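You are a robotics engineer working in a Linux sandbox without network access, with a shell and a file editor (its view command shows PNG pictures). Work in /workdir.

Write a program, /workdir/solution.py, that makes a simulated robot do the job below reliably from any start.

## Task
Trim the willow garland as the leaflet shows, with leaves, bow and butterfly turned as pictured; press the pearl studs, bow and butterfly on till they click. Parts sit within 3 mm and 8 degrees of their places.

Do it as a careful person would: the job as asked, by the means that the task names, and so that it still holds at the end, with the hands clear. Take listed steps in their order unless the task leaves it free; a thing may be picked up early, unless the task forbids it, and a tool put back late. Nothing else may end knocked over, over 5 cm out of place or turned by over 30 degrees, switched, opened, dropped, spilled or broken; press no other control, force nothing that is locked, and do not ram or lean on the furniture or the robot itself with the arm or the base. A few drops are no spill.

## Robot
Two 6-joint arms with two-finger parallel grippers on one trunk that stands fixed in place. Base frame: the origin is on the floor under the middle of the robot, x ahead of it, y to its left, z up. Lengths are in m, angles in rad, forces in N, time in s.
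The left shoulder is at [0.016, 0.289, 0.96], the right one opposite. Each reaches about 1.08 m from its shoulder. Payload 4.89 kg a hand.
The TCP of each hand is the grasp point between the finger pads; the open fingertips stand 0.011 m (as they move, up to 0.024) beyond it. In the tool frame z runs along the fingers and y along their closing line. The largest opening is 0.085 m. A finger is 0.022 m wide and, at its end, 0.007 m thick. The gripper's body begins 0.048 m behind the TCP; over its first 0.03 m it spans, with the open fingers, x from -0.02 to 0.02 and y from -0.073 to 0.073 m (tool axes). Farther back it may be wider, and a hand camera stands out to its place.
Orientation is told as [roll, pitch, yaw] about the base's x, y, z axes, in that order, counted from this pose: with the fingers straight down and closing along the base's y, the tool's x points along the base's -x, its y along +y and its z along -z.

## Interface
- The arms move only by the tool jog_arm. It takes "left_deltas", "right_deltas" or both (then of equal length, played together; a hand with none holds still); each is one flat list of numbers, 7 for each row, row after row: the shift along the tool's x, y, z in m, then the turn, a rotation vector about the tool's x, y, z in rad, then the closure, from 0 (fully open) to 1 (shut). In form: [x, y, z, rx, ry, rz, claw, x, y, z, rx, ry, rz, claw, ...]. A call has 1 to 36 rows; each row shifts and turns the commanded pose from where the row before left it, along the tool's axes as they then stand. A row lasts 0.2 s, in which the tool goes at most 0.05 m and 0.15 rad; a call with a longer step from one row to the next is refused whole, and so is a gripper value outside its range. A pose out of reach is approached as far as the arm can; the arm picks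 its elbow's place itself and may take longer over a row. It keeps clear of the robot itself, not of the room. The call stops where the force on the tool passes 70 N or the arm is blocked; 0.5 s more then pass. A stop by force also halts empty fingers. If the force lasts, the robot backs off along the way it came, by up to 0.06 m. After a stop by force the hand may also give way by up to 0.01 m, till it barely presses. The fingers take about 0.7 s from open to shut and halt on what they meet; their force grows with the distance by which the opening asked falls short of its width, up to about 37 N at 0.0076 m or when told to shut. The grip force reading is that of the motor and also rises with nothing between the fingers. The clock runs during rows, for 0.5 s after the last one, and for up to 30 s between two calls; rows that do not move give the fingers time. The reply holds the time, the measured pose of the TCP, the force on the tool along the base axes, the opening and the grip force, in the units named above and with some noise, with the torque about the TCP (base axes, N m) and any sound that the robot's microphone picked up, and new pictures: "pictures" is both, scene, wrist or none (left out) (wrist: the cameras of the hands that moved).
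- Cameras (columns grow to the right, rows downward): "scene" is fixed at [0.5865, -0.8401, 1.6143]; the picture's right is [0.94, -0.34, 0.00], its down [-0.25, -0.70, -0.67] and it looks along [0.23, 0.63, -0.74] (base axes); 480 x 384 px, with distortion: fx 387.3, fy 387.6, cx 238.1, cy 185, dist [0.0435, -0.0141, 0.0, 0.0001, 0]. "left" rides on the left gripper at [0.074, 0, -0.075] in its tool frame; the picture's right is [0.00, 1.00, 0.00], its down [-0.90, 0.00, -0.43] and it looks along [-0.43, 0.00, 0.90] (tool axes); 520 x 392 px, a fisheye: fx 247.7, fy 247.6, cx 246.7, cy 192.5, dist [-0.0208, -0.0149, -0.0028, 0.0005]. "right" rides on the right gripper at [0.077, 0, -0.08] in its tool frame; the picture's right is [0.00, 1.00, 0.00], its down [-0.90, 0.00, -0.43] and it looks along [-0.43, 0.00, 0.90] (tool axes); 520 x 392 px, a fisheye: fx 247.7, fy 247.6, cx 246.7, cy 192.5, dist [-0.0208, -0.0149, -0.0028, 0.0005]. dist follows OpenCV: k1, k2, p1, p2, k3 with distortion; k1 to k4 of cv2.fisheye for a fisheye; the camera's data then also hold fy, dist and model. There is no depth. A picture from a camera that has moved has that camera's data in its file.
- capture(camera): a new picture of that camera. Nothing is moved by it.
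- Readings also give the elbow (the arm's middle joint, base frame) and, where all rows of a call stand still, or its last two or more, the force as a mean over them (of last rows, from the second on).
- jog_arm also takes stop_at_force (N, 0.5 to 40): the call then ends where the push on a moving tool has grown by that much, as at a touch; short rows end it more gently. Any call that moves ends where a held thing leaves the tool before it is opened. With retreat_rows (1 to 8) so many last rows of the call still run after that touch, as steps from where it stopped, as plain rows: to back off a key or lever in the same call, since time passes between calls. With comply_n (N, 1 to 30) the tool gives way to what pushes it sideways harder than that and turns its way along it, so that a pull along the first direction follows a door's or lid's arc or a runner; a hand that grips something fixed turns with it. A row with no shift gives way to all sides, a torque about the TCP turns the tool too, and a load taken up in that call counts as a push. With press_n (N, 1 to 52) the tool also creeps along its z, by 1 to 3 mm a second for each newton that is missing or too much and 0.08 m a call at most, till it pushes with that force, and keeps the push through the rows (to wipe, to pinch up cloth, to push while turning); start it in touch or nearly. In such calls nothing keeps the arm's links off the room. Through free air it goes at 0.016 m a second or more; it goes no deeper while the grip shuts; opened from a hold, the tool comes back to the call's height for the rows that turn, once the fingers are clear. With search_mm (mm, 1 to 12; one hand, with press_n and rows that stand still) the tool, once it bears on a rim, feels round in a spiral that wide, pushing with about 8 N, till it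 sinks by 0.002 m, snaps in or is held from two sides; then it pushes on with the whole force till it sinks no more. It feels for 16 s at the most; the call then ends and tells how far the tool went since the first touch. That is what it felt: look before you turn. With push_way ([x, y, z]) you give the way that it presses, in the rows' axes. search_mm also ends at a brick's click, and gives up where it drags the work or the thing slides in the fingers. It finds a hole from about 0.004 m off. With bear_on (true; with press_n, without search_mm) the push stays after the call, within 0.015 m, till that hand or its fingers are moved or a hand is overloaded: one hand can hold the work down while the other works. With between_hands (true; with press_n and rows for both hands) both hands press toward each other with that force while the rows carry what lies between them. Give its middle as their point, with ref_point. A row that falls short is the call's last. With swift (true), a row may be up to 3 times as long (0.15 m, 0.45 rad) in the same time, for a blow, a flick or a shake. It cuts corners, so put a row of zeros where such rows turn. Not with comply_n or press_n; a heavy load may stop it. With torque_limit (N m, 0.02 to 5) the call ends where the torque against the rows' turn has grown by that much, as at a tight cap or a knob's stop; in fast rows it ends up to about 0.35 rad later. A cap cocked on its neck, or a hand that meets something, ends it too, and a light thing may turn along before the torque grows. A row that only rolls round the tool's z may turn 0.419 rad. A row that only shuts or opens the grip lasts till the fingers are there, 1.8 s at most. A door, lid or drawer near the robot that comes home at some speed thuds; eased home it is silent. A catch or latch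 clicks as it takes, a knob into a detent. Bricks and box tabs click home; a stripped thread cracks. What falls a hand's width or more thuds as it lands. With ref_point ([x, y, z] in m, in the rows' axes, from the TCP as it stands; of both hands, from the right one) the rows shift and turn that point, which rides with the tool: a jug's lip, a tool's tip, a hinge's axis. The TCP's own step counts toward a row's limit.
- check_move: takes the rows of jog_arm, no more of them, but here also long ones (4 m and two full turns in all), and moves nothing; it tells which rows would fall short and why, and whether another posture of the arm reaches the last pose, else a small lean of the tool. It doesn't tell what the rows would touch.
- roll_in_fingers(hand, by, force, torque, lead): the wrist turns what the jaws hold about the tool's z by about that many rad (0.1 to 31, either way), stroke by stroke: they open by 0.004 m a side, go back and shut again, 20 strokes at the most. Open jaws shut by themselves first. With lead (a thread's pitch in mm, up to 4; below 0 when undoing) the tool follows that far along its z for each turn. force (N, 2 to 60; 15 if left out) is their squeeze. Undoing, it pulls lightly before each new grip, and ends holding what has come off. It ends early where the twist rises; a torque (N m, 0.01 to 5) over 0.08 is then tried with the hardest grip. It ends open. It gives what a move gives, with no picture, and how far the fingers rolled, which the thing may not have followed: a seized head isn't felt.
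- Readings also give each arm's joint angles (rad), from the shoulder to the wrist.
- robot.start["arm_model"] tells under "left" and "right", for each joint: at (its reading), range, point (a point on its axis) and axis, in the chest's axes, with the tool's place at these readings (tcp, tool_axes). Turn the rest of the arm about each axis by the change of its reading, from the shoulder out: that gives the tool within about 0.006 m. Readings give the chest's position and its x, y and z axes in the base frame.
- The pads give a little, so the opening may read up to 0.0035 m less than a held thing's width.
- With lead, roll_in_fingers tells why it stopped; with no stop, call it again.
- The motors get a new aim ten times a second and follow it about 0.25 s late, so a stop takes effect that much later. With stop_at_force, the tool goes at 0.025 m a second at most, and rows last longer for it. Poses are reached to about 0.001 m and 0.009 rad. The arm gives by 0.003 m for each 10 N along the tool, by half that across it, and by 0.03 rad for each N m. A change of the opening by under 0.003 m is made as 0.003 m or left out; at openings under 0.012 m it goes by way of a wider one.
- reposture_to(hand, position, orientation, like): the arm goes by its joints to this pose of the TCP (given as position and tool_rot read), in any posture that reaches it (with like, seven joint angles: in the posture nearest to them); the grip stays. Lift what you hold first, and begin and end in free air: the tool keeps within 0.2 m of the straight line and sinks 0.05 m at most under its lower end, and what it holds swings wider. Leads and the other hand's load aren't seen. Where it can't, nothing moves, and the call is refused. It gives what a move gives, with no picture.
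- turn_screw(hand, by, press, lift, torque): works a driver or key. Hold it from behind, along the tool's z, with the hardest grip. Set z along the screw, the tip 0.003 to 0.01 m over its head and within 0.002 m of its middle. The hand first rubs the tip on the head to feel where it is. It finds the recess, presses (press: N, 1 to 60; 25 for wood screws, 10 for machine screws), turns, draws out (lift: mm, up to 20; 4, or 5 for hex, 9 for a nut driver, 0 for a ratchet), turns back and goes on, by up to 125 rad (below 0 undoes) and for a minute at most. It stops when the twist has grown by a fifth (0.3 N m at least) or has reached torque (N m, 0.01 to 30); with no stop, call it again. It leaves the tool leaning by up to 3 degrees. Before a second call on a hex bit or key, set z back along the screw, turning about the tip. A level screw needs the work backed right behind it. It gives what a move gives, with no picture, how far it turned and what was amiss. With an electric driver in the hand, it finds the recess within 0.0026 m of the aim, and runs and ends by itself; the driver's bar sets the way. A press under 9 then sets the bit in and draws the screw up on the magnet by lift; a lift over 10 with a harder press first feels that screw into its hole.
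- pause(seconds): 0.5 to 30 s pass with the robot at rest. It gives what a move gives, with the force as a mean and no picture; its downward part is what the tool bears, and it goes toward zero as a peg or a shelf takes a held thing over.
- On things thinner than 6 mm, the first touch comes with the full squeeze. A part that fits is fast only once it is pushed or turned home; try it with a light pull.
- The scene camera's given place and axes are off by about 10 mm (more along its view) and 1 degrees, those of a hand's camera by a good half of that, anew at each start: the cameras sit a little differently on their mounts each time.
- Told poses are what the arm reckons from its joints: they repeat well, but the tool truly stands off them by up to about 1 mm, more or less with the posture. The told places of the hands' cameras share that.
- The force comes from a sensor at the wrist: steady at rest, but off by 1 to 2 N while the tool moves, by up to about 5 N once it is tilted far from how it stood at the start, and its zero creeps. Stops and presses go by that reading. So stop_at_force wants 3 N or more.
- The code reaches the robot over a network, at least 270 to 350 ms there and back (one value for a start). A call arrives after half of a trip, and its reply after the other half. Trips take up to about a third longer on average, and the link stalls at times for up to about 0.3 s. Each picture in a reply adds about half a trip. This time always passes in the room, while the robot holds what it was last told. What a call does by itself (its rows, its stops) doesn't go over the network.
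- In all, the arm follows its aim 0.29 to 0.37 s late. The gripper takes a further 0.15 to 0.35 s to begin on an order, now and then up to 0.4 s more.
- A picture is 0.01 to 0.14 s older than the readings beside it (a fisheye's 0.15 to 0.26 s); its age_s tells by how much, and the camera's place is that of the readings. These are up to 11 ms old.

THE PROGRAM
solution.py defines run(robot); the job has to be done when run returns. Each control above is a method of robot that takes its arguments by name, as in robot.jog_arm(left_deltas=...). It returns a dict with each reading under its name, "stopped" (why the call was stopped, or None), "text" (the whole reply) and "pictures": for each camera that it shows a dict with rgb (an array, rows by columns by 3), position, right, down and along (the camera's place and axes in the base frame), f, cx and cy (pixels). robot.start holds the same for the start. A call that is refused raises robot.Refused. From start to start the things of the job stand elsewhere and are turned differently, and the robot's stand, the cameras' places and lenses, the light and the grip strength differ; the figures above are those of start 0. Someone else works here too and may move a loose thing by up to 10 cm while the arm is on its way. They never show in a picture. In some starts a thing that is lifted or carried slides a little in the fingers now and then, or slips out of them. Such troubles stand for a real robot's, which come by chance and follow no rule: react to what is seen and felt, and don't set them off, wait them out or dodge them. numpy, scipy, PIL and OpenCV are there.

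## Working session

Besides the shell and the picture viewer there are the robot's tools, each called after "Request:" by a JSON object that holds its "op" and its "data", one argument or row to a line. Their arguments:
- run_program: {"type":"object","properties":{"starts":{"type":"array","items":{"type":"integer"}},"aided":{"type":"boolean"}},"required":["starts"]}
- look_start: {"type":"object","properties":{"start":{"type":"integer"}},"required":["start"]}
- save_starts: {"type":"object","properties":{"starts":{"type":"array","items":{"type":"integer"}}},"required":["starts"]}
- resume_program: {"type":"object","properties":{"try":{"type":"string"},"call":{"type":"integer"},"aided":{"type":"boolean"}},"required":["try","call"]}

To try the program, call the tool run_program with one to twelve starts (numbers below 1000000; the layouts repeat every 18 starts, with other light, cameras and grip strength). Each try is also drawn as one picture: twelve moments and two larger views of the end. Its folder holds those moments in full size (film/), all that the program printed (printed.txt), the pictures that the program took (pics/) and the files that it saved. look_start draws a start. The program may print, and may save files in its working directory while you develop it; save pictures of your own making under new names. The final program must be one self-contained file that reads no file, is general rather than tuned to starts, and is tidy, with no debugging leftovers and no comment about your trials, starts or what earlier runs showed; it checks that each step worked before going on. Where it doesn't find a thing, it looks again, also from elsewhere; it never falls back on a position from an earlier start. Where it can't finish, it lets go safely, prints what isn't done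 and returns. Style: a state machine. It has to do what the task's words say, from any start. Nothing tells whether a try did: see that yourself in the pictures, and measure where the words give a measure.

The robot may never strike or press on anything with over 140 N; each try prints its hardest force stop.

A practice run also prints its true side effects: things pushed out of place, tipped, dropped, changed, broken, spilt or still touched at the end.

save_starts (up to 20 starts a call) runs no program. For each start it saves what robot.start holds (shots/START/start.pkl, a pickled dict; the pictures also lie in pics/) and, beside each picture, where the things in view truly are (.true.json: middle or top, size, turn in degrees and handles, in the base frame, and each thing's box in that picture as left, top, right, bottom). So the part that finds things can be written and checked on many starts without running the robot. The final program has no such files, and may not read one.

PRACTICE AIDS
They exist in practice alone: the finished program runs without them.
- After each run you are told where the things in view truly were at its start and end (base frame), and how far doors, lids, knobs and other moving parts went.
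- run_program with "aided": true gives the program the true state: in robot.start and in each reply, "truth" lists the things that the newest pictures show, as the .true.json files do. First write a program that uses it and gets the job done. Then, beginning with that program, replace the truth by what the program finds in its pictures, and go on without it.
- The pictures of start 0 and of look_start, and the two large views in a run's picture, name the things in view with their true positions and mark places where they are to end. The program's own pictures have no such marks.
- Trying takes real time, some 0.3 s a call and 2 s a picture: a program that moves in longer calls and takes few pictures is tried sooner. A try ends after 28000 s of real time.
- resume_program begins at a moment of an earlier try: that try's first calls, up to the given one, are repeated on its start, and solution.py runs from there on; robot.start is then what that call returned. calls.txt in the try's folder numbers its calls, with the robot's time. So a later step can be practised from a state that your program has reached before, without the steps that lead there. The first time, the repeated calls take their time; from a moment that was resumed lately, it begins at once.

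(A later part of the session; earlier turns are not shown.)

Request:
{"op": "run_program", "data": {
  "starts": [56,62,63,68,71,72]
}}

```text
start 56: the program ran to its end; ended at 1145 s after 397 calls; force stops 0; side effects: none; picture: runs/017_start56/film.png
truly, at the start (base frame, m): willow ring middle [0.83, -0.059, 0.772], turned -79.0 degrees; leaf pair middle [0.654, 0.11, 0.745], turned -73.0 degrees; leaf pair middle [0.641, 0.261, 0.745], turned 109.0 degrees; leaf pair middle [0.69, -0.214, 0.745], turned 129.0 degrees; leaf pair middle [1.05, -0.465, 0.745], turned 9.0 degrees; lace frill middle [0.894, 0.241, 0.745], turned -140.0 degrees; lace frill middle [0.815, -0.505, 0.745], turned 48.0 degrees; pink wooden flower middle [0.73, 0.115, 0.745], turned -66.0 degrees; pink wooden flower middle [0.979, -0.339, 0.745], turned 10.0 degrees; yellow wooden flower middle [0.848, -0.383, 0.745], turned -4.0 degrees; yellow wooden flower middle [0.816, 0.155, 0.745], turned 13.0 degrees; purple wooden flower middle [0.825, -0.238, 0.745], turned -61.0 degrees; purple wooden flower middle [0.753, 0.369, 0.745], turned 126.0 degrees; pearl stud middle [0.827, 0.278, 0.749], turned -137.0 degrees; pearl stud middle [0.902, -0.437, 0.749], turned 18.0 degrees; pearl stud middle [1.082, -0.297, 0.749], turned 135.0 degrees
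truly, at the end (base frame, m): willow ring middle [0.829, -0.058, 0.772], turned -79.0 degrees; leaf pair middle [0.743, 0.0, 0.779], turned -34.0 degrees; leaf pair middle [0.888, 0.029, 0.779], turned -124.0 degrees; leaf pair middle [0.771, -0.146, 0.779], turned 56.0 degrees; leaf pair middle [0.916, -0.117, 0.779], turned -34.0 degrees; lace frill middle [0.809, 0.045, 0.779], turned -158.0 degrees; lace frill middle [0.85, -0.161, 0.779], turned 81.0 degrees; pink wooden flower middle [0.84, 0.009, 0.765], turned -137.0 degrees; pink wooden flower middle [0.771, -0.146, 0.79], turned -3.0 degrees; yellow wooden flower middle [0.85, -0.161, 0.79], turned -19.0 degrees; yellow wooden flower middle [0.809, 0.045, 0.79], turned 41.0 degrees; purple wooden flower middle [0.916, -0.117, 0.79], turned -94.0 degrees; purple wooden flower middle [0.888, 0.029, 0.79], turned 175.0 degrees; pearl stud middle [0.888, 0.029, 0.804], turned -150.0 degrees; pearl stud middle [0.85, -0.161, 0.804], turned 32.0 degrees; pearl stud middle [0.917, -0.117, 0.804], turned -139.0 degrees
Setback: the leaf pair slipped out
Setback: the leaf pair had to be set straight
Setback: the purple flower slipped out
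Setback: the pink flower slipped out
Setback: no pink flower was found within reach
Setback: no pink flower was found within reach
Setback: the pearl stud slipped out
Setback: the bow slipped out
The garland is trimmed.

start 62: the program ran to its end; ended at 1216 s after 441 calls; force stops 0; side effects: none; picture: runs/017_start62/film.png
truly, at the start (base frame, m): willow ring middle [0.801, -0.024, 0.772], turned -81.0 degrees; leaf pair middle [0.63, 0.373, 0.745], turned 48.0 degrees; leaf pair middle [0.59, 0.274, 0.745], turned -80.0 degrees; leaf pair middle [0.695, -0.247, 0.745], turned -84.0 degrees; leaf pair middle [0.736, -0.379, 0.745], turned -85.0 degrees; lace frill middle [0.703, 0.321, 0.745], turned -68.0 degrees; lace frill middle [0.785, -0.497, 0.745], turned 50.0 degrees; pink wooden flower middle [0.667, 0.131, 0.745], turned -80.0 degrees; pink wooden flower middle [0.809, -0.338, 0.745], turned 46.0 degrees; yellow wooden flower middle [1.065, -0.369, 0.745], turned 122.0 degrees; yellow wooden flower middle [0.932, 0.306, 0.745], turned 88.0 degrees; purple wooden flower middle [0.921, -0.228, 0.745], turned 155.0 degrees; purple wooden flower middle [0.683, 0.234, 0.745], turned -32.0 degrees; pearl stud middle [0.898, 0.246, 0.749], turned -76.0 degrees; pearl stud middle [0.722, -0.456, 0.749], turned -10.0 degrees; pearl stud middle [0.88, -0.444, 0.749], turned -43.0 degrees
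truly, at the end (base frame, m): willow ring middle [0.803, -0.021, 0.772], turned -80.0 degrees; leaf pair middle [0.863, 0.065, 0.779], turned 55.0 degrees; leaf pair middle [0.717, 0.04, 0.779], turned -33.0 degrees; leaf pair middle [0.743, -0.107, 0.779], turned 55.0 degrees; leaf pair middle [0.888, -0.081, 0.779], turned -31.0 degrees; lace frill middle [0.785, 0.083, 0.779], turned -80.0 degrees; lace frill middle [0.821, -0.124, 0.779], turned 81.0 degrees; pink wooden flower middle [0.716, 0.04, 0.79], turned 145.0 degrees; pink wooden flower middle [0.742, -0.106, 0.79], turned 53.0 degrees; yellow wooden flower middle [0.821, -0.124, 0.79], turned 160.0 degrees; yellow wooden flower middle [0.785, 0.083, 0.79], turned -20.0 degrees; purple wooden flower middle [0.888, -0.081, 0.79], turned -121.0 degrees; purple wooden flower middle [0.864, 0.065, 0.79], turned -5.0 degrees; pearl stud middle [0.863, 0.065, 0.804], turned -69.0 degrees; pearl stud middle [0.742, -0.106, 0.804], turned 15.0 degrees; pearl stud middle [0.82, -0.124, 0.804], turned -23.0 degrees
Setback: the leaf pair slipped out
Setback: the fingers did not close on the leaf pair
Setback: the yellow flower slipped out
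Setback: the yellow flower had to be set straight
Setback: the yellow flower slipped out
Setback: the pearl stud has moved
Setback: the pearl stud slipped out
Setback: the pearl stud slipped out
Setback: the butterfly slipped out
The garland is trimmed.

start 63: the program ran to its end; ended at 782 s after 237 calls; force stops 0; side effects: none; picture: runs/017_start63/film.png
truly, at the start (base frame, m): willow ring middle [0.794, -0.026, 0.772], turned -80.0 degrees; leaf pair middle [0.624, 0.136, 0.745], turned -72.0 degrees; leaf pair middle [0.619, 0.263, 0.745], turned -83.0 degrees; leaf pair middle [0.695, -0.247, 0.745], turned -84.0 degrees; leaf pair middle [0.728, -0.395, 0.745], turned -100.0 degrees; lace frill middle [0.654, 0.365, 0.745], turned 46.0 degrees; lace frill middle [0.824, -0.483, 0.745], turned 125.0 degrees; pink wooden flower middle [0.69, 0.194, 0.745], turned -136.0 degrees; pink wooden flower middle [1.02, -0.335, 0.745], turned 102.0 degrees; yellow wooden flower middle [0.851, -0.296, 0.745], turned -177.0 degrees; yellow wooden flower middle [0.9, 0.264, 0.745], turned -54.0 degrees; purple wooden flower middle [0.997, -0.223, 0.745], turned 63.0 degrees; purple wooden flower middle [0.927, 0.361, 0.745], turned -52.0 degrees; pearl stud middle [0.86, 0.301, 0.749], turned 30.0 degrees; pearl stud middle [0.906, -0.266, 0.749], turned 68.0 degrees; pearl stud middle [0.861, -0.416, 0.749], turned 157.0 degrees
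truly, at the end (base frame, m): willow ring middle [0.794, -0.027, 0.772], turned -80.0 degrees; leaf pair middle [0.709, 0.034, 0.779], turned -35.0 degrees; leaf pair middle [0.855, 0.059, 0.779], turned 54.0 degrees; leaf pair middle [0.733, -0.112, 0.779], turned 55.0 degrees; leaf pair middle [0.88, -0.087, 0.779], turned -35.0 degrees; lace frill middle [0.776, 0.077, 0.779], turned 19.0 degrees; lace frill middle [0.812, -0.13, 0.779], turned 160.0 degrees; pink wooden flower middle [0.709, 0.034, 0.79], turned -155.0 degrees; pink wooden flower middle [0.734, -0.113, 0.79], turned 115.0 degrees; yellow wooden flower middle [0.812, -0.13, 0.79], turned -140.0 degrees; yellow wooden flower middle [0.777, 0.077, 0.79], turned -80.0 degrees; purple wooden flower middle [0.879, -0.088, 0.79], turned 85.0 degrees; purple wooden flower middle [0.911, 0.065, 0.745], turned 6.0 degrees; pearl stud middle [0.86, 0.301, 0.749], turned 30.0 degrees; pearl stud middle [0.906, -0.266, 0.749], turned 68.0 degrees; pearl stud middle [0.861, -0.416, 0.749], turned 157.0 degrees
Setback: the leaf pair slipped out
Setback: the purple flower slipped out
Setback: no purple flower was found within reach
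Setback: no purple flower was found within reach
Setback: no purple flower was found within reach
Setback: no purple flower was found within reach
Giving up: no purple flower was found within reach
Not done: purple flower on seat 1, pearl stud on seat 1, pearl stud on seat 2, pearl stud on seat 3, pearl stud on seat 5, pearl stud on seat 6, pearl stud on seat 7, butterfly on seat 0, bow on seat 4

start 68: the program ran to its end; ended at 1036 s after 351 calls; force stops 0; side effects: none; picture: runs/017_start68/film.png
truly, at the start (base frame, m): willow ring middle [0.799, -0.017, 0.772], turned -83.0 degrees; leaf pair middle [0.619, 0.146, 0.745], turned -73.0 degrees; leaf pair middle [0.603, 0.326, 0.745], turned 111.0 degrees; leaf pair middle [0.703, -0.253, 0.745], turned -79.0 degrees; leaf pair middle [0.684, -0.357, 0.745], turned 110.0 degrees; lace frill middle [0.95, 0.448, 0.745], turned -70.0 degrees; lace frill middle [0.771, -0.461, 0.745], turned 151.0 degrees; pink wooden flower middle [0.927, 0.252, 0.745], turned -156.0 degrees; pink wooden flower middle [0.794, -0.331, 0.745], turned 22.0 degrees; yellow wooden flower middle [0.967, -0.321, 0.745], turned -97.0 degrees; yellow wooden flower middle [0.718, 0.321, 0.745], turned 124.0 degrees; purple wooden flower middle [0.873, -0.283, 0.745], turned 128.0 degrees; purple wooden flower middle [0.687, 0.245, 0.745], turned -128.0 degrees; pearl stud middle [0.569, 0.207, 0.749], turned -137.0 degrees; pearl stud middle [0.961, -0.405, 0.749], turned -82.0 degrees; pearl stud middle [0.856, -0.385, 0.749], turned -74.0 degrees
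truly, at the end (base frame, m): willow ring middle [0.802, -0.017, 0.772], turned -85.0 degrees; leaf pair middle [0.721, 0.05, 0.779], turned -41.0 degrees; leaf pair middle [0.869, 0.064, 0.779], turned -128.0 degrees; leaf pair middle [0.883, -0.084, 0.779], turned -36.0 degrees; leaf pair middle [0.735, -0.098, 0.779], turned -131.0 degrees; lace frill middle [0.792, 0.088, 0.779], turned -101.0 degrees; lace frill middle [0.812, -0.122, 0.779], turned 96.0 degrees; pink wooden flower middle [0.721, 0.05, 0.79], turned 141.0 degrees; pink wooden flower middle [0.735, -0.098, 0.79], turned -11.0 degrees; yellow wooden flower middle [0.812, -0.122, 0.79], turned -84.0 degrees; yellow wooden flower middle [0.792, 0.088, 0.79], turned 97.0 degrees; purple wooden flower middle [0.883, -0.084, 0.79], turned 142.0 degrees; purple wooden flower middle [0.869, 0.064, 0.79], turned -126.0 degrees; pearl stud middle [0.721, 0.05, 0.804], turned -145.0 degrees; pearl stud middle [0.883, -0.084, 0.804], turned -60.0 degrees; pearl stud middle [0.735, -0.098, 0.804], turned -54.0 degrees
Setback: the leaf pair slipped out
Setback: the lace frill slipped out
Setback: the yellow flower slipped out
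Setback: the pearl stud slipped out
Setback: the pearl stud slipped out
Setback: no pearl stud was found within reach
Setback: no pearl stud was found within reach
Setback: no pearl stud was found within reach
Setback: no pearl stud was found within reach
Giving up: no pearl stud was found within reach
Not done: pearl stud on seat 2, butterfly on seat 0, bow on seat 4

start 71: the program ran to its end; ended at 1407 s after 461 calls; force stops 0; side effects: none; picture: runs/017_start71/film.png
truly, at the start (base frame, m): willow ring middle [0.816, -0.035, 0.772], turned -81.0 degrees; leaf pair middle [0.908, 0.207, 0.745], turned -13.0 degrees; leaf pair middle [0.55, 0.303, 0.745], turned 105.0 degrees; leaf pair middle [0.693, -0.267, 0.745], turned -110.0 degrees; leaf pair middle [0.995, -0.262, 0.745], turned 33.0 degrees; lace frill middle [0.671, 0.331, 0.745], turned -79.0 degrees; lace frill middle [1.052, -0.414, 0.745], turned -170.0 degrees; pink wooden flower middle [0.68, 0.161, 0.745], turned -60.0 degrees; pink wooden flower middle [0.786, -0.321, 0.745], turned -25.0 degrees; yellow wooden flower middle [0.822, -0.223, 0.745], turned -37.0 degrees; yellow wooden flower middle [0.59, 0.149, 0.745], turned -135.0 degrees; purple wooden flower middle [0.943, -0.394, 0.745], turned -135.0 degrees; purple wooden flower middle [0.823, 0.352, 0.745], turned 63.0 degrees; pearl stud middle [0.594, 0.074, 0.749], turned -82.0 degrees; pearl stud middle [0.743, -0.384, 0.749], turned 32.0 degrees; pearl stud middle [0.98, -0.197, 0.749], turned 159.0 degrees
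truly, at the end (base frame, m): willow ring middle [0.816, -0.035, 0.772], turned -81.0 degrees; leaf pair middle [0.877, 0.049, 0.779], turned 54.0 degrees; leaf pair middle [0.731, 0.027, 0.779], turned 144.0 degrees; leaf pair middle [0.754, -0.121, 0.779], turned -126.0 degrees; leaf pair middle [0.9, -0.097, 0.779], turned -36.0 degrees; lace frill middle [0.8, 0.068, 0.779], turned -101.0 degrees; lace frill middle [0.832, -0.139, 0.779], turned -140.0 degrees; pink wooden flower middle [0.731, 0.026, 0.79], turned -96.0 degrees; pink wooden flower middle [0.754, -0.12, 0.79], turned -7.0 degrees; yellow wooden flower middle [0.832, -0.139, 0.79], turned -81.0 degrees; yellow wooden flower middle [0.8, 0.068, 0.79], turned -81.0 degrees; purple wooden flower middle [0.901, -0.098, 0.79], turned -96.0 degrees; purple wooden flower middle [0.877, 0.049, 0.79], turned 54.0 degrees; pearl stud middle [0.731, 0.026, 0.804], turned 84.0 degrees; pearl stud middle [0.754, -0.12, 0.804], turned 56.0 degrees; pearl stud middle [0.901, -0.097, 0.804], turned 155.0 degrees
Setback: the leaf pair slipped out
Setback: the pink flower slipped out
Setback: the yellow flower slipped out
Setback: the pearl stud slipped out
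Setback: the pearl stud had to be set straight
Setback: the pearl stud slipped out
Setback: the fingers did not close on the lying pearl stud
Setback: the lying pearl stud had to be set straight
Setback: the butterfly slipped out
Setback: the butterfly slipped out
The garland is trimmed.

start 72: the program ran to its end; ended at 1436 s after 407 calls; force stops 0; side effects: none; picture: runs/017_start72/film.png
truly, at the start (base frame, m): willow ring middle [0.794, -0.095, 0.772], turned -77.0 degrees; leaf pair middle [0.618, 0.02, 0.745], turned 44.0 degrees; leaf pair middle [0.585, 0.12, 0.745], turned 104.0 degrees; leaf pair middle [0.712, -0.31, 0.745], turned -56.0 degrees; leaf pair middle [0.738, -0.478, 0.745], turned -58.0 degrees; lace frill middle [0.666, 0.257, 0.745], turned -70.0 degrees; lace frill middle [0.955, -0.534, 0.745], turned 158.0 degrees; pink wooden flower middle [0.694, 0.079, 0.745], turned -66.0 degrees; pink wooden flower middle [0.957, -0.293, 0.745], turned 172.0 degrees; yellow wooden flower middle [0.772, -0.139, 0.745], turned -70.0 degrees; yellow wooden flower middle [0.817, 0.12, 0.745], turned 4.0 degrees; purple wooden flower middle [0.847, -0.43, 0.745], turned -43.0 degrees; purple wooden flower middle [0.829, 0.296, 0.745], turned -104.0 degrees; pearl stud middle [0.858, 0.164, 0.749], turned 45.0 degrees; pearl stud middle [1.008, -0.257, 0.749], turned 34.0 degrees; pearl stud middle [0.785, -0.564, 0.749], turned -147.0 degrees
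truly, at the end (base frame, m): willow ring middle [0.794, -0.096, 0.772], turned -77.0 degrees; leaf pair middle [0.85, -0.006, 0.779], turned 58.0 degrees; leaf pair middle [0.706, -0.04, 0.779], turned 148.0 degrees; leaf pair middle [0.883, -0.151, 0.779], turned 148.0 degrees; leaf pair middle [0.739, -0.185, 0.779], turned 58.0 degrees; lace frill middle [0.771, 0.007, 0.779], turned -97.0 degrees; lace frill middle [0.818, -0.198, 0.779], turned -179.0 degrees; pink wooden flower middle [0.706, -0.04, 0.79], turned -92.0 degrees; pink wooden flower middle [0.739, -0.184, 0.79], turned 178.0 degrees; yellow wooden flower middle [0.818, -0.198, 0.79], turned -76.0 degrees; yellow wooden flower middle [0.771, 0.007, 0.79], turned -17.0 degrees; purple wooden flower middle [0.883, -0.151, 0.79], turned -32.0 degrees; purple wooden flower middle [0.85, -0.007, 0.79], turned -122.0 degrees; pearl stud middle [0.802, 0.036, 0.749], turned -9.0 degrees; pearl stud middle [0.883, -0.152, 0.804], turned 31.0 degrees; pearl stud middle [0.818, -0.198, 0.804], turned -123.0 degrees
Setback: the leaf pair slipped out
Setback: no leaf pair was found within reach
Setback: the lace frill slipped out
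Setback: the pink flower slipped out
Setback: the pearl stud slipped out
Setback: the pearl stud slipped out
Setback: no pearl stud was found within reach
Setback: no pearl stud was found within reach
Setback: no pearl stud was found within reach
Setback: no pearl stud was found within reach
Giving up: no pearl stud was found within reach
Not done: pearl stud on seat 2, pearl stud on seat 5, butterfly on seat 0, bow on seat 4
```

```bash
cd /workdir; for d in runs/017_*; do echo $d; grep -c '@@ TEST' $d/trace.txt; grep '@@ FAILED' $d/trace.txt; done; cat src/c_things.py; cat src/f_plan.py
```

```text
runs/017_start56
5
@@ FAILED pink flower (cut short) no pink flower was found within reach
runs/017_start62
6
runs/017_start63
2
runs/017_start68
5
runs/017_start71
6
runs/017_start72
5


# ---------------------------------------------------------------- the kit (sizes in mm)

def flower_model(tint, edge, petal, wall, heart):
    return Model(Layer(Outline(disc(17), *rosette(6, 9, 17)), 0, 6.4, "petal", "edge"),
                 Layer(Outline(disc(11.7), *rosette(6, 6.3, 11.7, 30)), 6.4, 10, "heart", "wall"),
                 Layer(3.2, 10, 10, "hole"), tint=tint, shades=dict(edge=1, petal=1, wall=1),
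                 ground=MAT, edge=edge, petal=petal, wall=wall, heart=heart, hole=np.multiply(edge, 0.5))


def lying_pearl_model():
    """A pearl stud on its side, with its dome towards x."""
    def cut(depth, tip):
        profile = [(-10, 7.45), (1.3, 7.45), (3.4, 6.95), (5.5, 5.2), (7.2, 2.6)]
        half = [(x, math.sqrt(radius ** 2 - depth ** 2)) for x, radius in profile if radius > depth]
        return Outline(polygon(mirrored(half + [(tip, 0)])))

    return Model(Layer(cut(5.5, 5.2), 0.5, 4, "wall"), Layer(cut(1.5, 7.7), 4, 10.9, "dome", "wall"),
                 Layer(cut(5, 5.6), 10.9, 13.7, "dome"), Layer(cut(6.9, 3.5), 13.7, 14.9, "dome"),
                 tint=white_knobs, shades=dict(dome=1), ground=MAT, wall=(150, 145, 140), dome=(225, 220, 212))


def stub_model(radius, rim, top):
    return Model(Layer(12, -6.5, 0, "disc", "rim"), Layer(radius, 0, 8.3, "tip", "shaft"),
                 ground=WILLOW, rim=rim, disc=top, shaft=(136, 101, 62), tip=(205, 171, 126))


MAT, WILLOW = (140, 142, 147), (106, 90, 78)
ORANGE, TEAL = hue_tint(21, 14, 0.52), hue_tint(182, 30, 0.3)
PEG = Model(Layer(12, -6.5, 0, "disc", "rim"), Layer(3, 0, 21.3, "tip", "shaft"),
            Layer(2.2, 21.3, 29, "tip", "shaft"),
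            ground=WILLOW, rim=(111, 81, 50), disc=(192, 155, 110), shaft=(136, 101, 62), tip=(205, 171, 126))
ORANGE_SEAT = stub_model(3.9, (173, 84, 34), (229, 123, 58))
TEAL_SEAT = stub_model(5.0, (29, 97, 90), (50, 139, 138))

BLADE = polygon(mirrored([(0, 0), (5, 5.5), (10, 10.3), (14.5, 12.75), (19.5, 13.8), (25, 12.8), (31, 9.8),
                          (37, 5.2), (43, 0)]))
LEAF_MODEL = Model(Layer(Outline(lambda x, y: BLADE(abs(x), y)), 0, 4.6, "blade", "edge"),
                   Layer(10, 0, 10.8, "hub", "wall"), Layer(3.3, 10.8, 10.8, "hole"),
                   tint=hue_tint(115, 36, 0.22), shades=dict(edge=1, blade=1, wall=1, hub=1),
                   ground=MAT, edge=(40, 63, 34), blade=(92, 150, 81), wall=(48, 81, 40), hub=(98, 160, 88),
                   hole=(15, 37, 11))
FRILL_MODEL = Model(Layer(Outline(disc(32.5), *rosette(18, 5.5, 32.5)), 0, 3.7, "lace", "edge"),
                    Layer(Outline(*rosette(18, 1.92, 32.95), *rosette(18, 2.09, 26.96, 10),
                                  *rosette(18, 1.54, 20.46)), 3.7, 3.7, "eye"),
                    Layer(10, 3.7, 10.6, "hub", "wall"), Layer(3.2, 10.6, 10.6, "eye"),
                    tint=eyelets, shades=dict(lace=0, eye=1, hub=0),
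                    ground=MAT, edge=(98, 96, 96), lace=(215, 210, 207), eye=(55, 52, 49), wall=(141, 138, 136),
                    hub=(220, 213, 209))
PEARL_MODEL = Model(Layer(7.45, 0, 11.3, "dome", "wall"), Layer(6.95, 11.3, 14.2, "dome", "brow"),
                    Layer(4.64, 14.2, 16.5, "dome"), Layer(2.2, 16.5, 17.9, "dome"),
                    tint=white_knobs, shades=dict(dome=1),
                    ground=MAT, wall=(135, 130, 125), brow=(175, 170, 165), dome=(225, 220, 212))
BUTTERFLY_MODEL = Model(
    Layer(Outline(*wings((13.08, 19.97, 9.07), (-1.08, 6, 0), (3.89, 6, 0)),
                  *wings((-13.95, 14.91, 6.61), (-0.99, 6, 0), (-4.27, 5, 0))), 0.6, 7.6, "wing", "edge"),
    Layer(Outline(*wings((14.11, 20.93, 4.15)), *wings((-13.94, 14.91, 3.12))), 7.9, 7.9, "spot"),
    Layer(7.9, 0, 18.2, "body", "wall"), Layer(5.2, 18.2, 21, "body"),
    tint=hue_tint(20, 16, 0.42), shades=dict(wing=1, spot=0, body=0),
    ground=MAT, edge=(91, 45, 23), wing=(212, 121, 69), spot=(241, 233, 229), wall=(45, 32, 28), body=(74, 64, 60))
BOW_MODEL = Model(
    Layer(Outline(*[polygon(mirrored([(5, 3.3), (33.6, 5.58), (28.67, 0)]), way) for way in (28.4, -28.4)]),
          0, 4.45, "tail", "edge"),
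    Layer(Outline(*wings((2.82, 8, 0), (-1.69, 8, 0), (4.21, 27.63, 5.99), (-7.18, 27.48, 7.25))),
          0, 10.4, "loop", "edge"),
    Layer(9.9, 0, 17, "knot", "wall"), Layer(7, 17, 20.1, "knot"),
    tint=TEAL, shades=dict(edge=1, tail=1, loop=1, wall=1, knot=1),
    ground=MAT, edge=(16, 54, 55), tail=(42, 103, 108), loop=(41, 131, 138), wall=(20, 70, 71), knot=(40, 125, 131))


@dataclass(eq=False)
class Hold:
    """A way for the pads to take a part (mm and degrees)."""
    width: float               # between the pads
    height: float              # of the fingertips over the part's base
    yaws: tuple = range(0, 360, 10)
    contact: float = 0.0       # how far beside the part's axis the pads have to bear
    steepest: float = 90.0     # the most that the hand may be tilted
    firm: bool = True          # whether it is good for putting the part on or righting it, or only for moving it


@dataclass(eq=False)
class Kind:
    """A kind of part; it looks the same after each turn by its period (degrees; 0 if it is round)."""
    name: str
    model: Model
    period: int
    holds: tuple
    like_enough: float = 0.72  # the likeness from which on a picture counts as showing it
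    snaps: bool = False
    pointed: bool = False      # the leaflet prescribes how it is turned
    upright: object = None     # for a part that has fallen over: its kind when it stands
    topple: int = 0            # and the turn (degrees) after which it drops back on its base
    from_afar: Model = None    # how it is told where its detail is blurred or overexposed

    @property
    def looks(self):
        """The ways in which it may show in a picture."""
        return [self, dataclasses.replace(self, model=self.from_afar, like_enough=0.78)] if self.from_afar else [self]

    @property
    def shows_in_shade(self):
        return self.model.tint is not white_knobs


def flower(colour, tint, *colours):
    holds = (Hold(47.2, 1.2, range(0, 360, 60), 8.5, 10), Hold(52, 1.2, range(30, 360, 60), firm=False))
    return Kind(colour + " flower", flower_model(tint, *colours), 60, holds)


def upside_down(kind, hold):
    return Kind("overturned " + kind.name, kind.model.upside_down(), kind.period, (hold,), upright=kind, topple=108)


LEAF = Kind("leaf pair", LEAF_MODEL, 180, (Hold(21, 1.2, range(0, 360, 180), 4), Hold(19, 5.6, firm=False)),
            pointed=True)
FRILL = Kind("lace frill", FRILL_MODEL, 20, (Hold(19, 4.7),), like_enough=0.6,
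             from_afar=Model(*FRILL_MODEL.layers, tint=whiteness, shades=dict(lace=1, hub=1),
                             **FRILL_MODEL.colours))
PURPLE = flower("purple", hue_tint(264, 36, 0.14), (62, 46, 88), (115, 88, 165), (90, 72, 120), (172, 148, 212))
YELLOW = flower("yellow", hue_tint(54, 19, 0.34), (100, 76, 26), (220, 178, 54), (135, 105, 28), (250, 232, 132))
PINK = flower("pink", hue_tint(336, 30, 0.12), (108, 55, 72), (212, 115, 150), (158, 92, 116), (240, 182, 206))
PEARL = Kind("pearl stud", PEARL_MODEL, 0, (Hold(15, 3),), snaps=True)
BUTTERFLY = Kind("butterfly", BUTTERFLY_MODEL, 360, (Hold(16, 9),), like_enough=0.5, snaps=True, pointed=True)
BOW = Kind("bow", BOW_MODEL, 360, (Hold(20, 11.5),), snaps=True, pointed=True)
KINDS = (LEAF, FRILL, PURPLE, YELLOW, PINK, BUTTERFLY, BOW, PEARL)
FALLEN = (Kind("lying pearl stud", lying_pearl_model(), 360,
               (Hold(15, 1, (180,), 5), Hold(16.5, 1.5, range(0, 360, 15), firm=False)),
               upright=PEARL, topple=72),
          upside_down(LEAF, Hold(21, 1.2, (0, 180), 4)), upside_down(FRILL, Hold(76, 1.2, range(10, 360, 20))),
          *(upside_down(kind, Hold(52, 1.2, range(30, 360, 60))) for kind in (PURPLE, YELLOW, PINK)))
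SHUT_TIPS = Hold(0, 0)

# The leaflet's steps, as parts by seat. Seats count anticlockwise from the orange one, and
# each part ends with its x axis pointing out from the ring's middle.
STEPS = ({1: LEAF, 3: LEAF, 5: LEAF, 7: LEAF},
         {2: FRILL, 6: FRILL},
         {1: PURPLE, 2: YELLOW, 3: PINK, 5: PINK, 6: YELLOW, 7: PURPLE},
         {seat: PEARL for seat in (1, 2, 3, 5, 6, 7)},
         {0: BUTTERFLY, 4: BOW})


# ---------------------------------------------------------------- planning

TRAVEL_HEIGHT = 0.118          # of the TCP over the table
TALLEST = 0.085                # more than anything of the kit stands over the table
SPARE_OPENING = 12 * MM
AWKWARD = 1.5                  # the cost of a task at which its part is first moved to a better spot
FITTING_TILTS = (0, 8, -8, 14, -14, 20, -20)
MOVING_TILTS = (0, 8, -8, 14, -14, 20, -20, 28, -28, -36, -44)
RIGHTING_TILTS = (14, 20, 28)


@functools.lru_cache(5000)
def grasp(hold, yaw, tilt):
    """The tool's pose in the frame of a part that it holds; yaw and tilt are in degrees."""
    yaw, tilt = math.radians(yaw), math.radians(tilt)
    R, way = attitude(yaw, tilt), math.copysign(MM, tilt)
    overlap = min(11 * math.cos(tilt), hold.contact + 2 / max(math.tan(abs(tilt)), 1e-3))
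    lowest_corner = UP * hold.height * MM - way * overlap * heading(yaw)
    return Pose(lowest_corner - way * 11 * R[:, 0] - finger_reach(hold.width * MM) * R[:, 2], R)


def clearance(things, clouds):
    """For each cloud of points, how far it can come straight down past some things (pose, model)."""
    least, low, high = np.full(len(clouds), np.inf), clouds.min(axis=(0, 1)), clouds.max(axis=(0, 1))
    for pose, model in things:
        if length((np.clip(pose.p, low, high) - pose.p)[:2]) < model.radius + 0.01:
            x, y, z = np.moveaxis(pose.local(clouds) / MM, -1, 0).astype(np.float32)
            for layer in model.layers:
                least = np.minimum(least, MM * np.maximum(layer.gap(x, y), z - layer.high).min(axis=1))
    return least


def stacks_after(step):
    return [tuple(parts[seat] for parts in STEPS[:step + 1] if seat in parts) for seat in range(8)]


def step_of(kind):
    return next(step for step, parts in enumerate(STEPS) if kind in parts.values())


def toppled(kind, spot, spin, yaw):
    """The pose of a fallen part that a hand at some yaw to it has tipped over on to its edge at a spot."""
    R = turn(UP * math.radians(spin)) @ turn(math.radians(kind.topple) * heading(math.radians(yaw + 90)))
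    return Pose(spot - UP * min((layer.corners @ R[2]).min() for layer in kind.model.layers), R)


@dataclass
class Task:
    """One arm takes one part to a seat, or else to a place on the table."""
    cost: float
    arm: Arm
    part: Part
    hold: Hold
    yaw: int                   # of the hand against the part
    tilt: int
    spin: int = 0              # of the part against its seat
    seat: int = None
    place: Pose = None

    @property
    def grasp(self):
        return grasp(self.hold, self.yaw, self.tilt)


def cheapest(tasks):
    return min(filter(None, tasks), key=lambda task: task.cost, default=None)


class Planner:
    """Chooses how to take parts and where to put them down in between."""

    def __init__(self, arms, garland, parts):
        self.arms, self.garland, self.parts = arms, garland, parts
        self.table_points, self.table_views = [], []
        self.misses = []       # poses of the hand at which a grasp has failed

    def strains(self, arm, place, hold, tilt, things, yaws=None, willow=True):
        """How awkward the hand is at each yaw at which it can hold a part in that place."""
        table, poses, costs = self.garland.table, {}, {}
        for yaw in yaws or hold.yaws:
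            pose = place @ grasp(hold, yaw, tilt)
            cost = arm.strain(pose.at_height(table + TRAVEL_HEIGHT))
            if cost < math.inf:
                missed = sum(length(pose.twist_to(miss) / [1, 1, 1, 50, 50, 50]) < 0.01 for miss in self.misses)
                poses[yaw], costs[yaw] = pose, cost + 0.7 * missed
        if not costs:
            return {}
        hand = hand_points(hold.width * MM + SPARE_OPENING, hold.width * MM)
        clouds = np.array([pose.place(hand) for pose in poses.values()], np.float32)
        clouds = clouds[:, clouds[..., 2].min(axis=0) < table + TALLEST]
        if not clouds.size:
            return costs
        gaps = np.where(clouds[..., 2].min(axis=1) > table - MM, clearance(things, clouds), 0.0)
        if willow:
            over = clouds[..., 2] - self.garland.pose.p[2]
            gaps = np.minimum(gaps, np.maximum(self.garland.distance(clouds), over).min(axis=1))
        return {yaw: costs[yaw] + 100 * max(0.0, 10 * MM - gap) for yaw, gap in zip(costs, gaps) if gap > MM}

    def around(self, part, stacks):
        others = [(other.pose, other.kind.model) for other in self.parts if other is not part]
        return others + list(self.garland.things(stacks))

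    def lies_open(self, pose, kind, stacks):
        """Whether nothing on the ring overhangs a part that lies there."""
        return clearance(self.garland.things(stacks), pose.place(kind.model.footprint)[None])[0] > 2 * MM

    def fitting(self, arm, part, seat, stacks, pose=None):
        """The best way for an arm to put a part, from its own or another pose, straight on a seat."""
        if part.views and not pose:
            return None
        pose, kind = pose or part.pose, part.kind
        if not self.lies_open(pose, kind, stacks):
            return None
        hold, best = kind.holds[0], None
        below = stacks_after(step_of(kind) - 1)[seat]
        place = seat_on(self.garland.pose, seat).shifted(UP * sum(under.model.height for under in below))
        for tilt in FITTING_TILTS:
            if abs(tilt) > hold.steepest or best and best.cost < 0.08 * abs(tilt):
                break
            picks = self.strains(arm, pose, hold, tilt, self.around(part, stacks))
            puts = picks and self.strains(arm, place, hold, tilt, self.garland.things(stacks, seat), willow=False)
            best = cheapest([best] + [Task(picks[a] + puts[b], arm, part, hold, a, tilt, b - a, seat)
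                                      for a in picks for b in puts if (b - a) % (kind.period or 1) == 0])
        return best

    def adjusting(self, part, seat):
        """The best way to take hold of a part that is on its peg already, and to turn it as it should be."""
        kind, place = part.kind, self.garland.place_on(seat)
        hold, period = kind.holds[0], kind.period or 360
        spin = period * round(math.degrees(part.pose.yaw - place.yaw) / period)
        things, tasks = list(self.garland.things(self.garland.stacks, seat)), []
        for arm, tilt in itertools.product(self.arms, FITTING_TILTS):
            picks, puts = (self.strains(arm, pose, hold, tilt, things, willow=False)
                           for pose in (part.pose, place @ Pose.flat([0, 0, 0], math.radians(spin))))
            tasks += [Task(picks[yaw] + puts[yaw], arm, part, hold, yaw, tilt, spin, seat)
                      for yaw in picks if yaw in puts]
        return cheapest(tasks)

    def liftable(self, part, pose, holds, tilts):
        """The ways to take a part up from a pose, best first."""
        things = self.around(part, self.garland.stacks)
        return sorted((Task(cost + (not hold.firm), arm, part, hold, yaw, tilt)
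                       for arm in self.arms for hold in holds for tilt in tilts if abs(tilt) <= hold.steepest
                       for yaw, cost in self.strains(arm, pose, hold, tilt, things).items()),
                      key=lambda task: task.cost)

    def overturnable(self, part, pose):
        """The ways to take a fallen part from a pose so that the hand can then turn it over, best first."""
        tilts = [tilt for tilt in RIGHTING_TILTS if part.kind.topple - tilt <= 80]
        return self.liftable(part, pose, part.kind.holds[:1], tilts)

    def righting(self, part):
        """A way to take a fallen part up and turn it over on a free spot."""
        things = self.around(part, self.garland.stacks)
        spots = list(itertools.islice(self.free_spots(part, 0.02), 10))
        for pick, lift in itertools.product(self.overturnable(part, part.pose)[:4], (0.0, 0.012, 0.024)):
            tasks = []
            for spot, spin in itertools.product(spots, range(0, 360, 15)):
                place = toppled(part.kind, spot + UP * lift, spin, pick.yaw)
                for cost in self.strains(pick.arm, place, pick.hold, pick.tilt, things, [pick.yaw]).values():
                    tasks.append(dataclasses.replace(pick, cost=cost, place=place))
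            if tasks:
                return cheapest(tasks)
        return None

    def gets_trapped(self, part):
        """Whether the parts that go on the ring before it will keep the hand from a part."""
        if self.garland.distance(part.pose.p) > 0.1:
            return False
        stacks = stacks_after(step_of(part.kind))
        things, hold = self.around(part, stacks), part.kind.holds[0]
        costs = [cost for arm in self.arms for tilt in FITTING_TILTS if abs(tilt) <= hold.steepest
                 for cost in self.strains(arm, part.pose, hold, tilt, things).values()]
        return not self.lies_open(part.pose, part.kind, stacks) or min(costs, default=AWKWARD) >= AWKWARD

    def is_bare(self, spot, radius):
        """Whether two of the views of the table showed nothing but even ground round a spot."""
        points = spot + np.array([share * radius * heading(k * math.pi / 12)
                                  for share in (0.2, 0.4, 0.6, 0.8, 1.0) for k in range(24)])
        spreads = []
        for view in self.table_views:
            if view.shows(points).all():
                u, v = np.round(view.project(points)).astype(int).T
                spreads.append(np.ptp(np.log(view.rgb[v, u] + 40), axis=0).max())
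        return len(spreads) > 1 and sorted(spreads)[1] < 0.3

    def free_spots(self, part, spare=0.0):
        """Bare places on the table between the things seen on it, best first."""
        ring, radius = self.garland.pose, part.kind.model.radius + spare
        hull = cv2.convexHull(np.array([point[:2] for point in self.table_points], np.float32))
        others, spots = [other for other in self.parts if other is not part], []
        for x, y in itertools.product(np.arange(-10, 11) * 0.02, np.arange(-20, 21) * 0.02):
            spot = ring.place([x, y, -SEAT_HEIGHT])
            gaps = [length(spot - other.pose.p) - other.kind.model.radius for other in others]
            room = min([*gaps, self.garland.distance(spot) - 0.025]) - radius
            if room > 0.012 and cv2.pointPolygonTest(hull, spot[:2].tolist(), True) > 0.5 * radius:
                stretch = min(length((spot - arm.base)[:2]) for arm in self.arms)
                spots.append((length(spot - part.pose.p) + 2 * max(0.0, stretch - 0.84) - 5 * min(room, 0.05), spot))
        spots.sort(key=lambda entry: entry[0])
        return (spot for _, spot in spots if self.is_bare(spot, radius + 8 * MM))

    def moving(self, part, seat=None):
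        """A way to bring a part to a spot from where it can be righted, or go on its seat when its turn comes."""
        def onward(pose):
            if part.kind.upright:
                return cheapest(self.overturnable(part, pose))
            stacks = stacks_after(step_of(part.kind))
            return cheapest(self.fitting(arm, part, seat, stacks, pose) for arm in self.arms)

        things = self.around(part, self.garland.stacks)
        picks = self.liftable(part, part.pose, part.kind.holds, MOVING_TILTS)[:3]
        for spot, pick in itertools.product(itertools.islice(self.free_spots(part), 15), picks):
            puts = self.strains(pick.arm, Pose.flat(spot), pick.hold, pick.tilt, things, range(0, 360, 20))
            tasks = []
            for yaw in sorted(puts, key=puts.get)[:8 if part.kind.upright else 4]:
                place = Pose.flat(spot, math.radians(yaw - pick.yaw))
                then = onward(place)
                if then:
                    tasks.append(dataclasses.replace(pick, cost=0.3 * puts[yaw] + then.cost, place=place))
            if tasks:
                return cheapest(tasks)
        return None

    def pairs(self, wanted):
        """The seats of a step, each with the part that suits it, taken from right to left."""
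        for kind in dict.fromkeys(wanted.values()):
            seats = [seat for seat in wanted if wanted[seat] is kind]
            parts = [part for part in self.parts if part.kind is kind]
            costs = [[length(part.pose.p - seat_on(self.garland.pose, seat).p) ** 2 for part in parts]
                     for seat in seats]
            for row, column in zip(*linear_sum_assignment(costs)):
                yield seats[row], parts[column]

    def next_task(self, step, wanted, busy):
        """What to do next for a step that still wants some seats filled; the busy arm is favoured."""
        for part, seat in itertools.product(self.parts, wanted):
            if part.kind is wanted[seat] and self.garland.bears(part.pose, seat):
                return self.adjusting(part, seat)
        for part in self.parts:
            task = part.kind.upright and (self.righting(part) or self.moving(part))
            if task:
                return task
        waiting = [pair for later in STEPS[step + 1:] for pair in self.pairs(later)]
        for seat, part in waiting:
            task = not part.shifted and self.gets_trapped(part) and self.moving(part, seat)
            if task:
                return task
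        pairs = sorted(self.pairs(wanted), key=lambda pair: -busy.side * pair[1].pose.p[1])
        for seat, part in pairs:
            task = cheapest(self.fitting(arm, part, seat, self.garland.stacks) for arm in self.arms)
            if task is None or task.cost > AWKWARD and not part.shifted:
                task = self.moving(part, seat) or task
            if task:
                return task
        for seat, neighbour in waiting:
            in_the_way = any(length(neighbour.pose.p - part.pose.p) < 0.1 for _, part in pairs)
            task = in_the_way and not neighbour.shifted and self.moving(neighbour, seat)
            if task:
                return task
        return None
```

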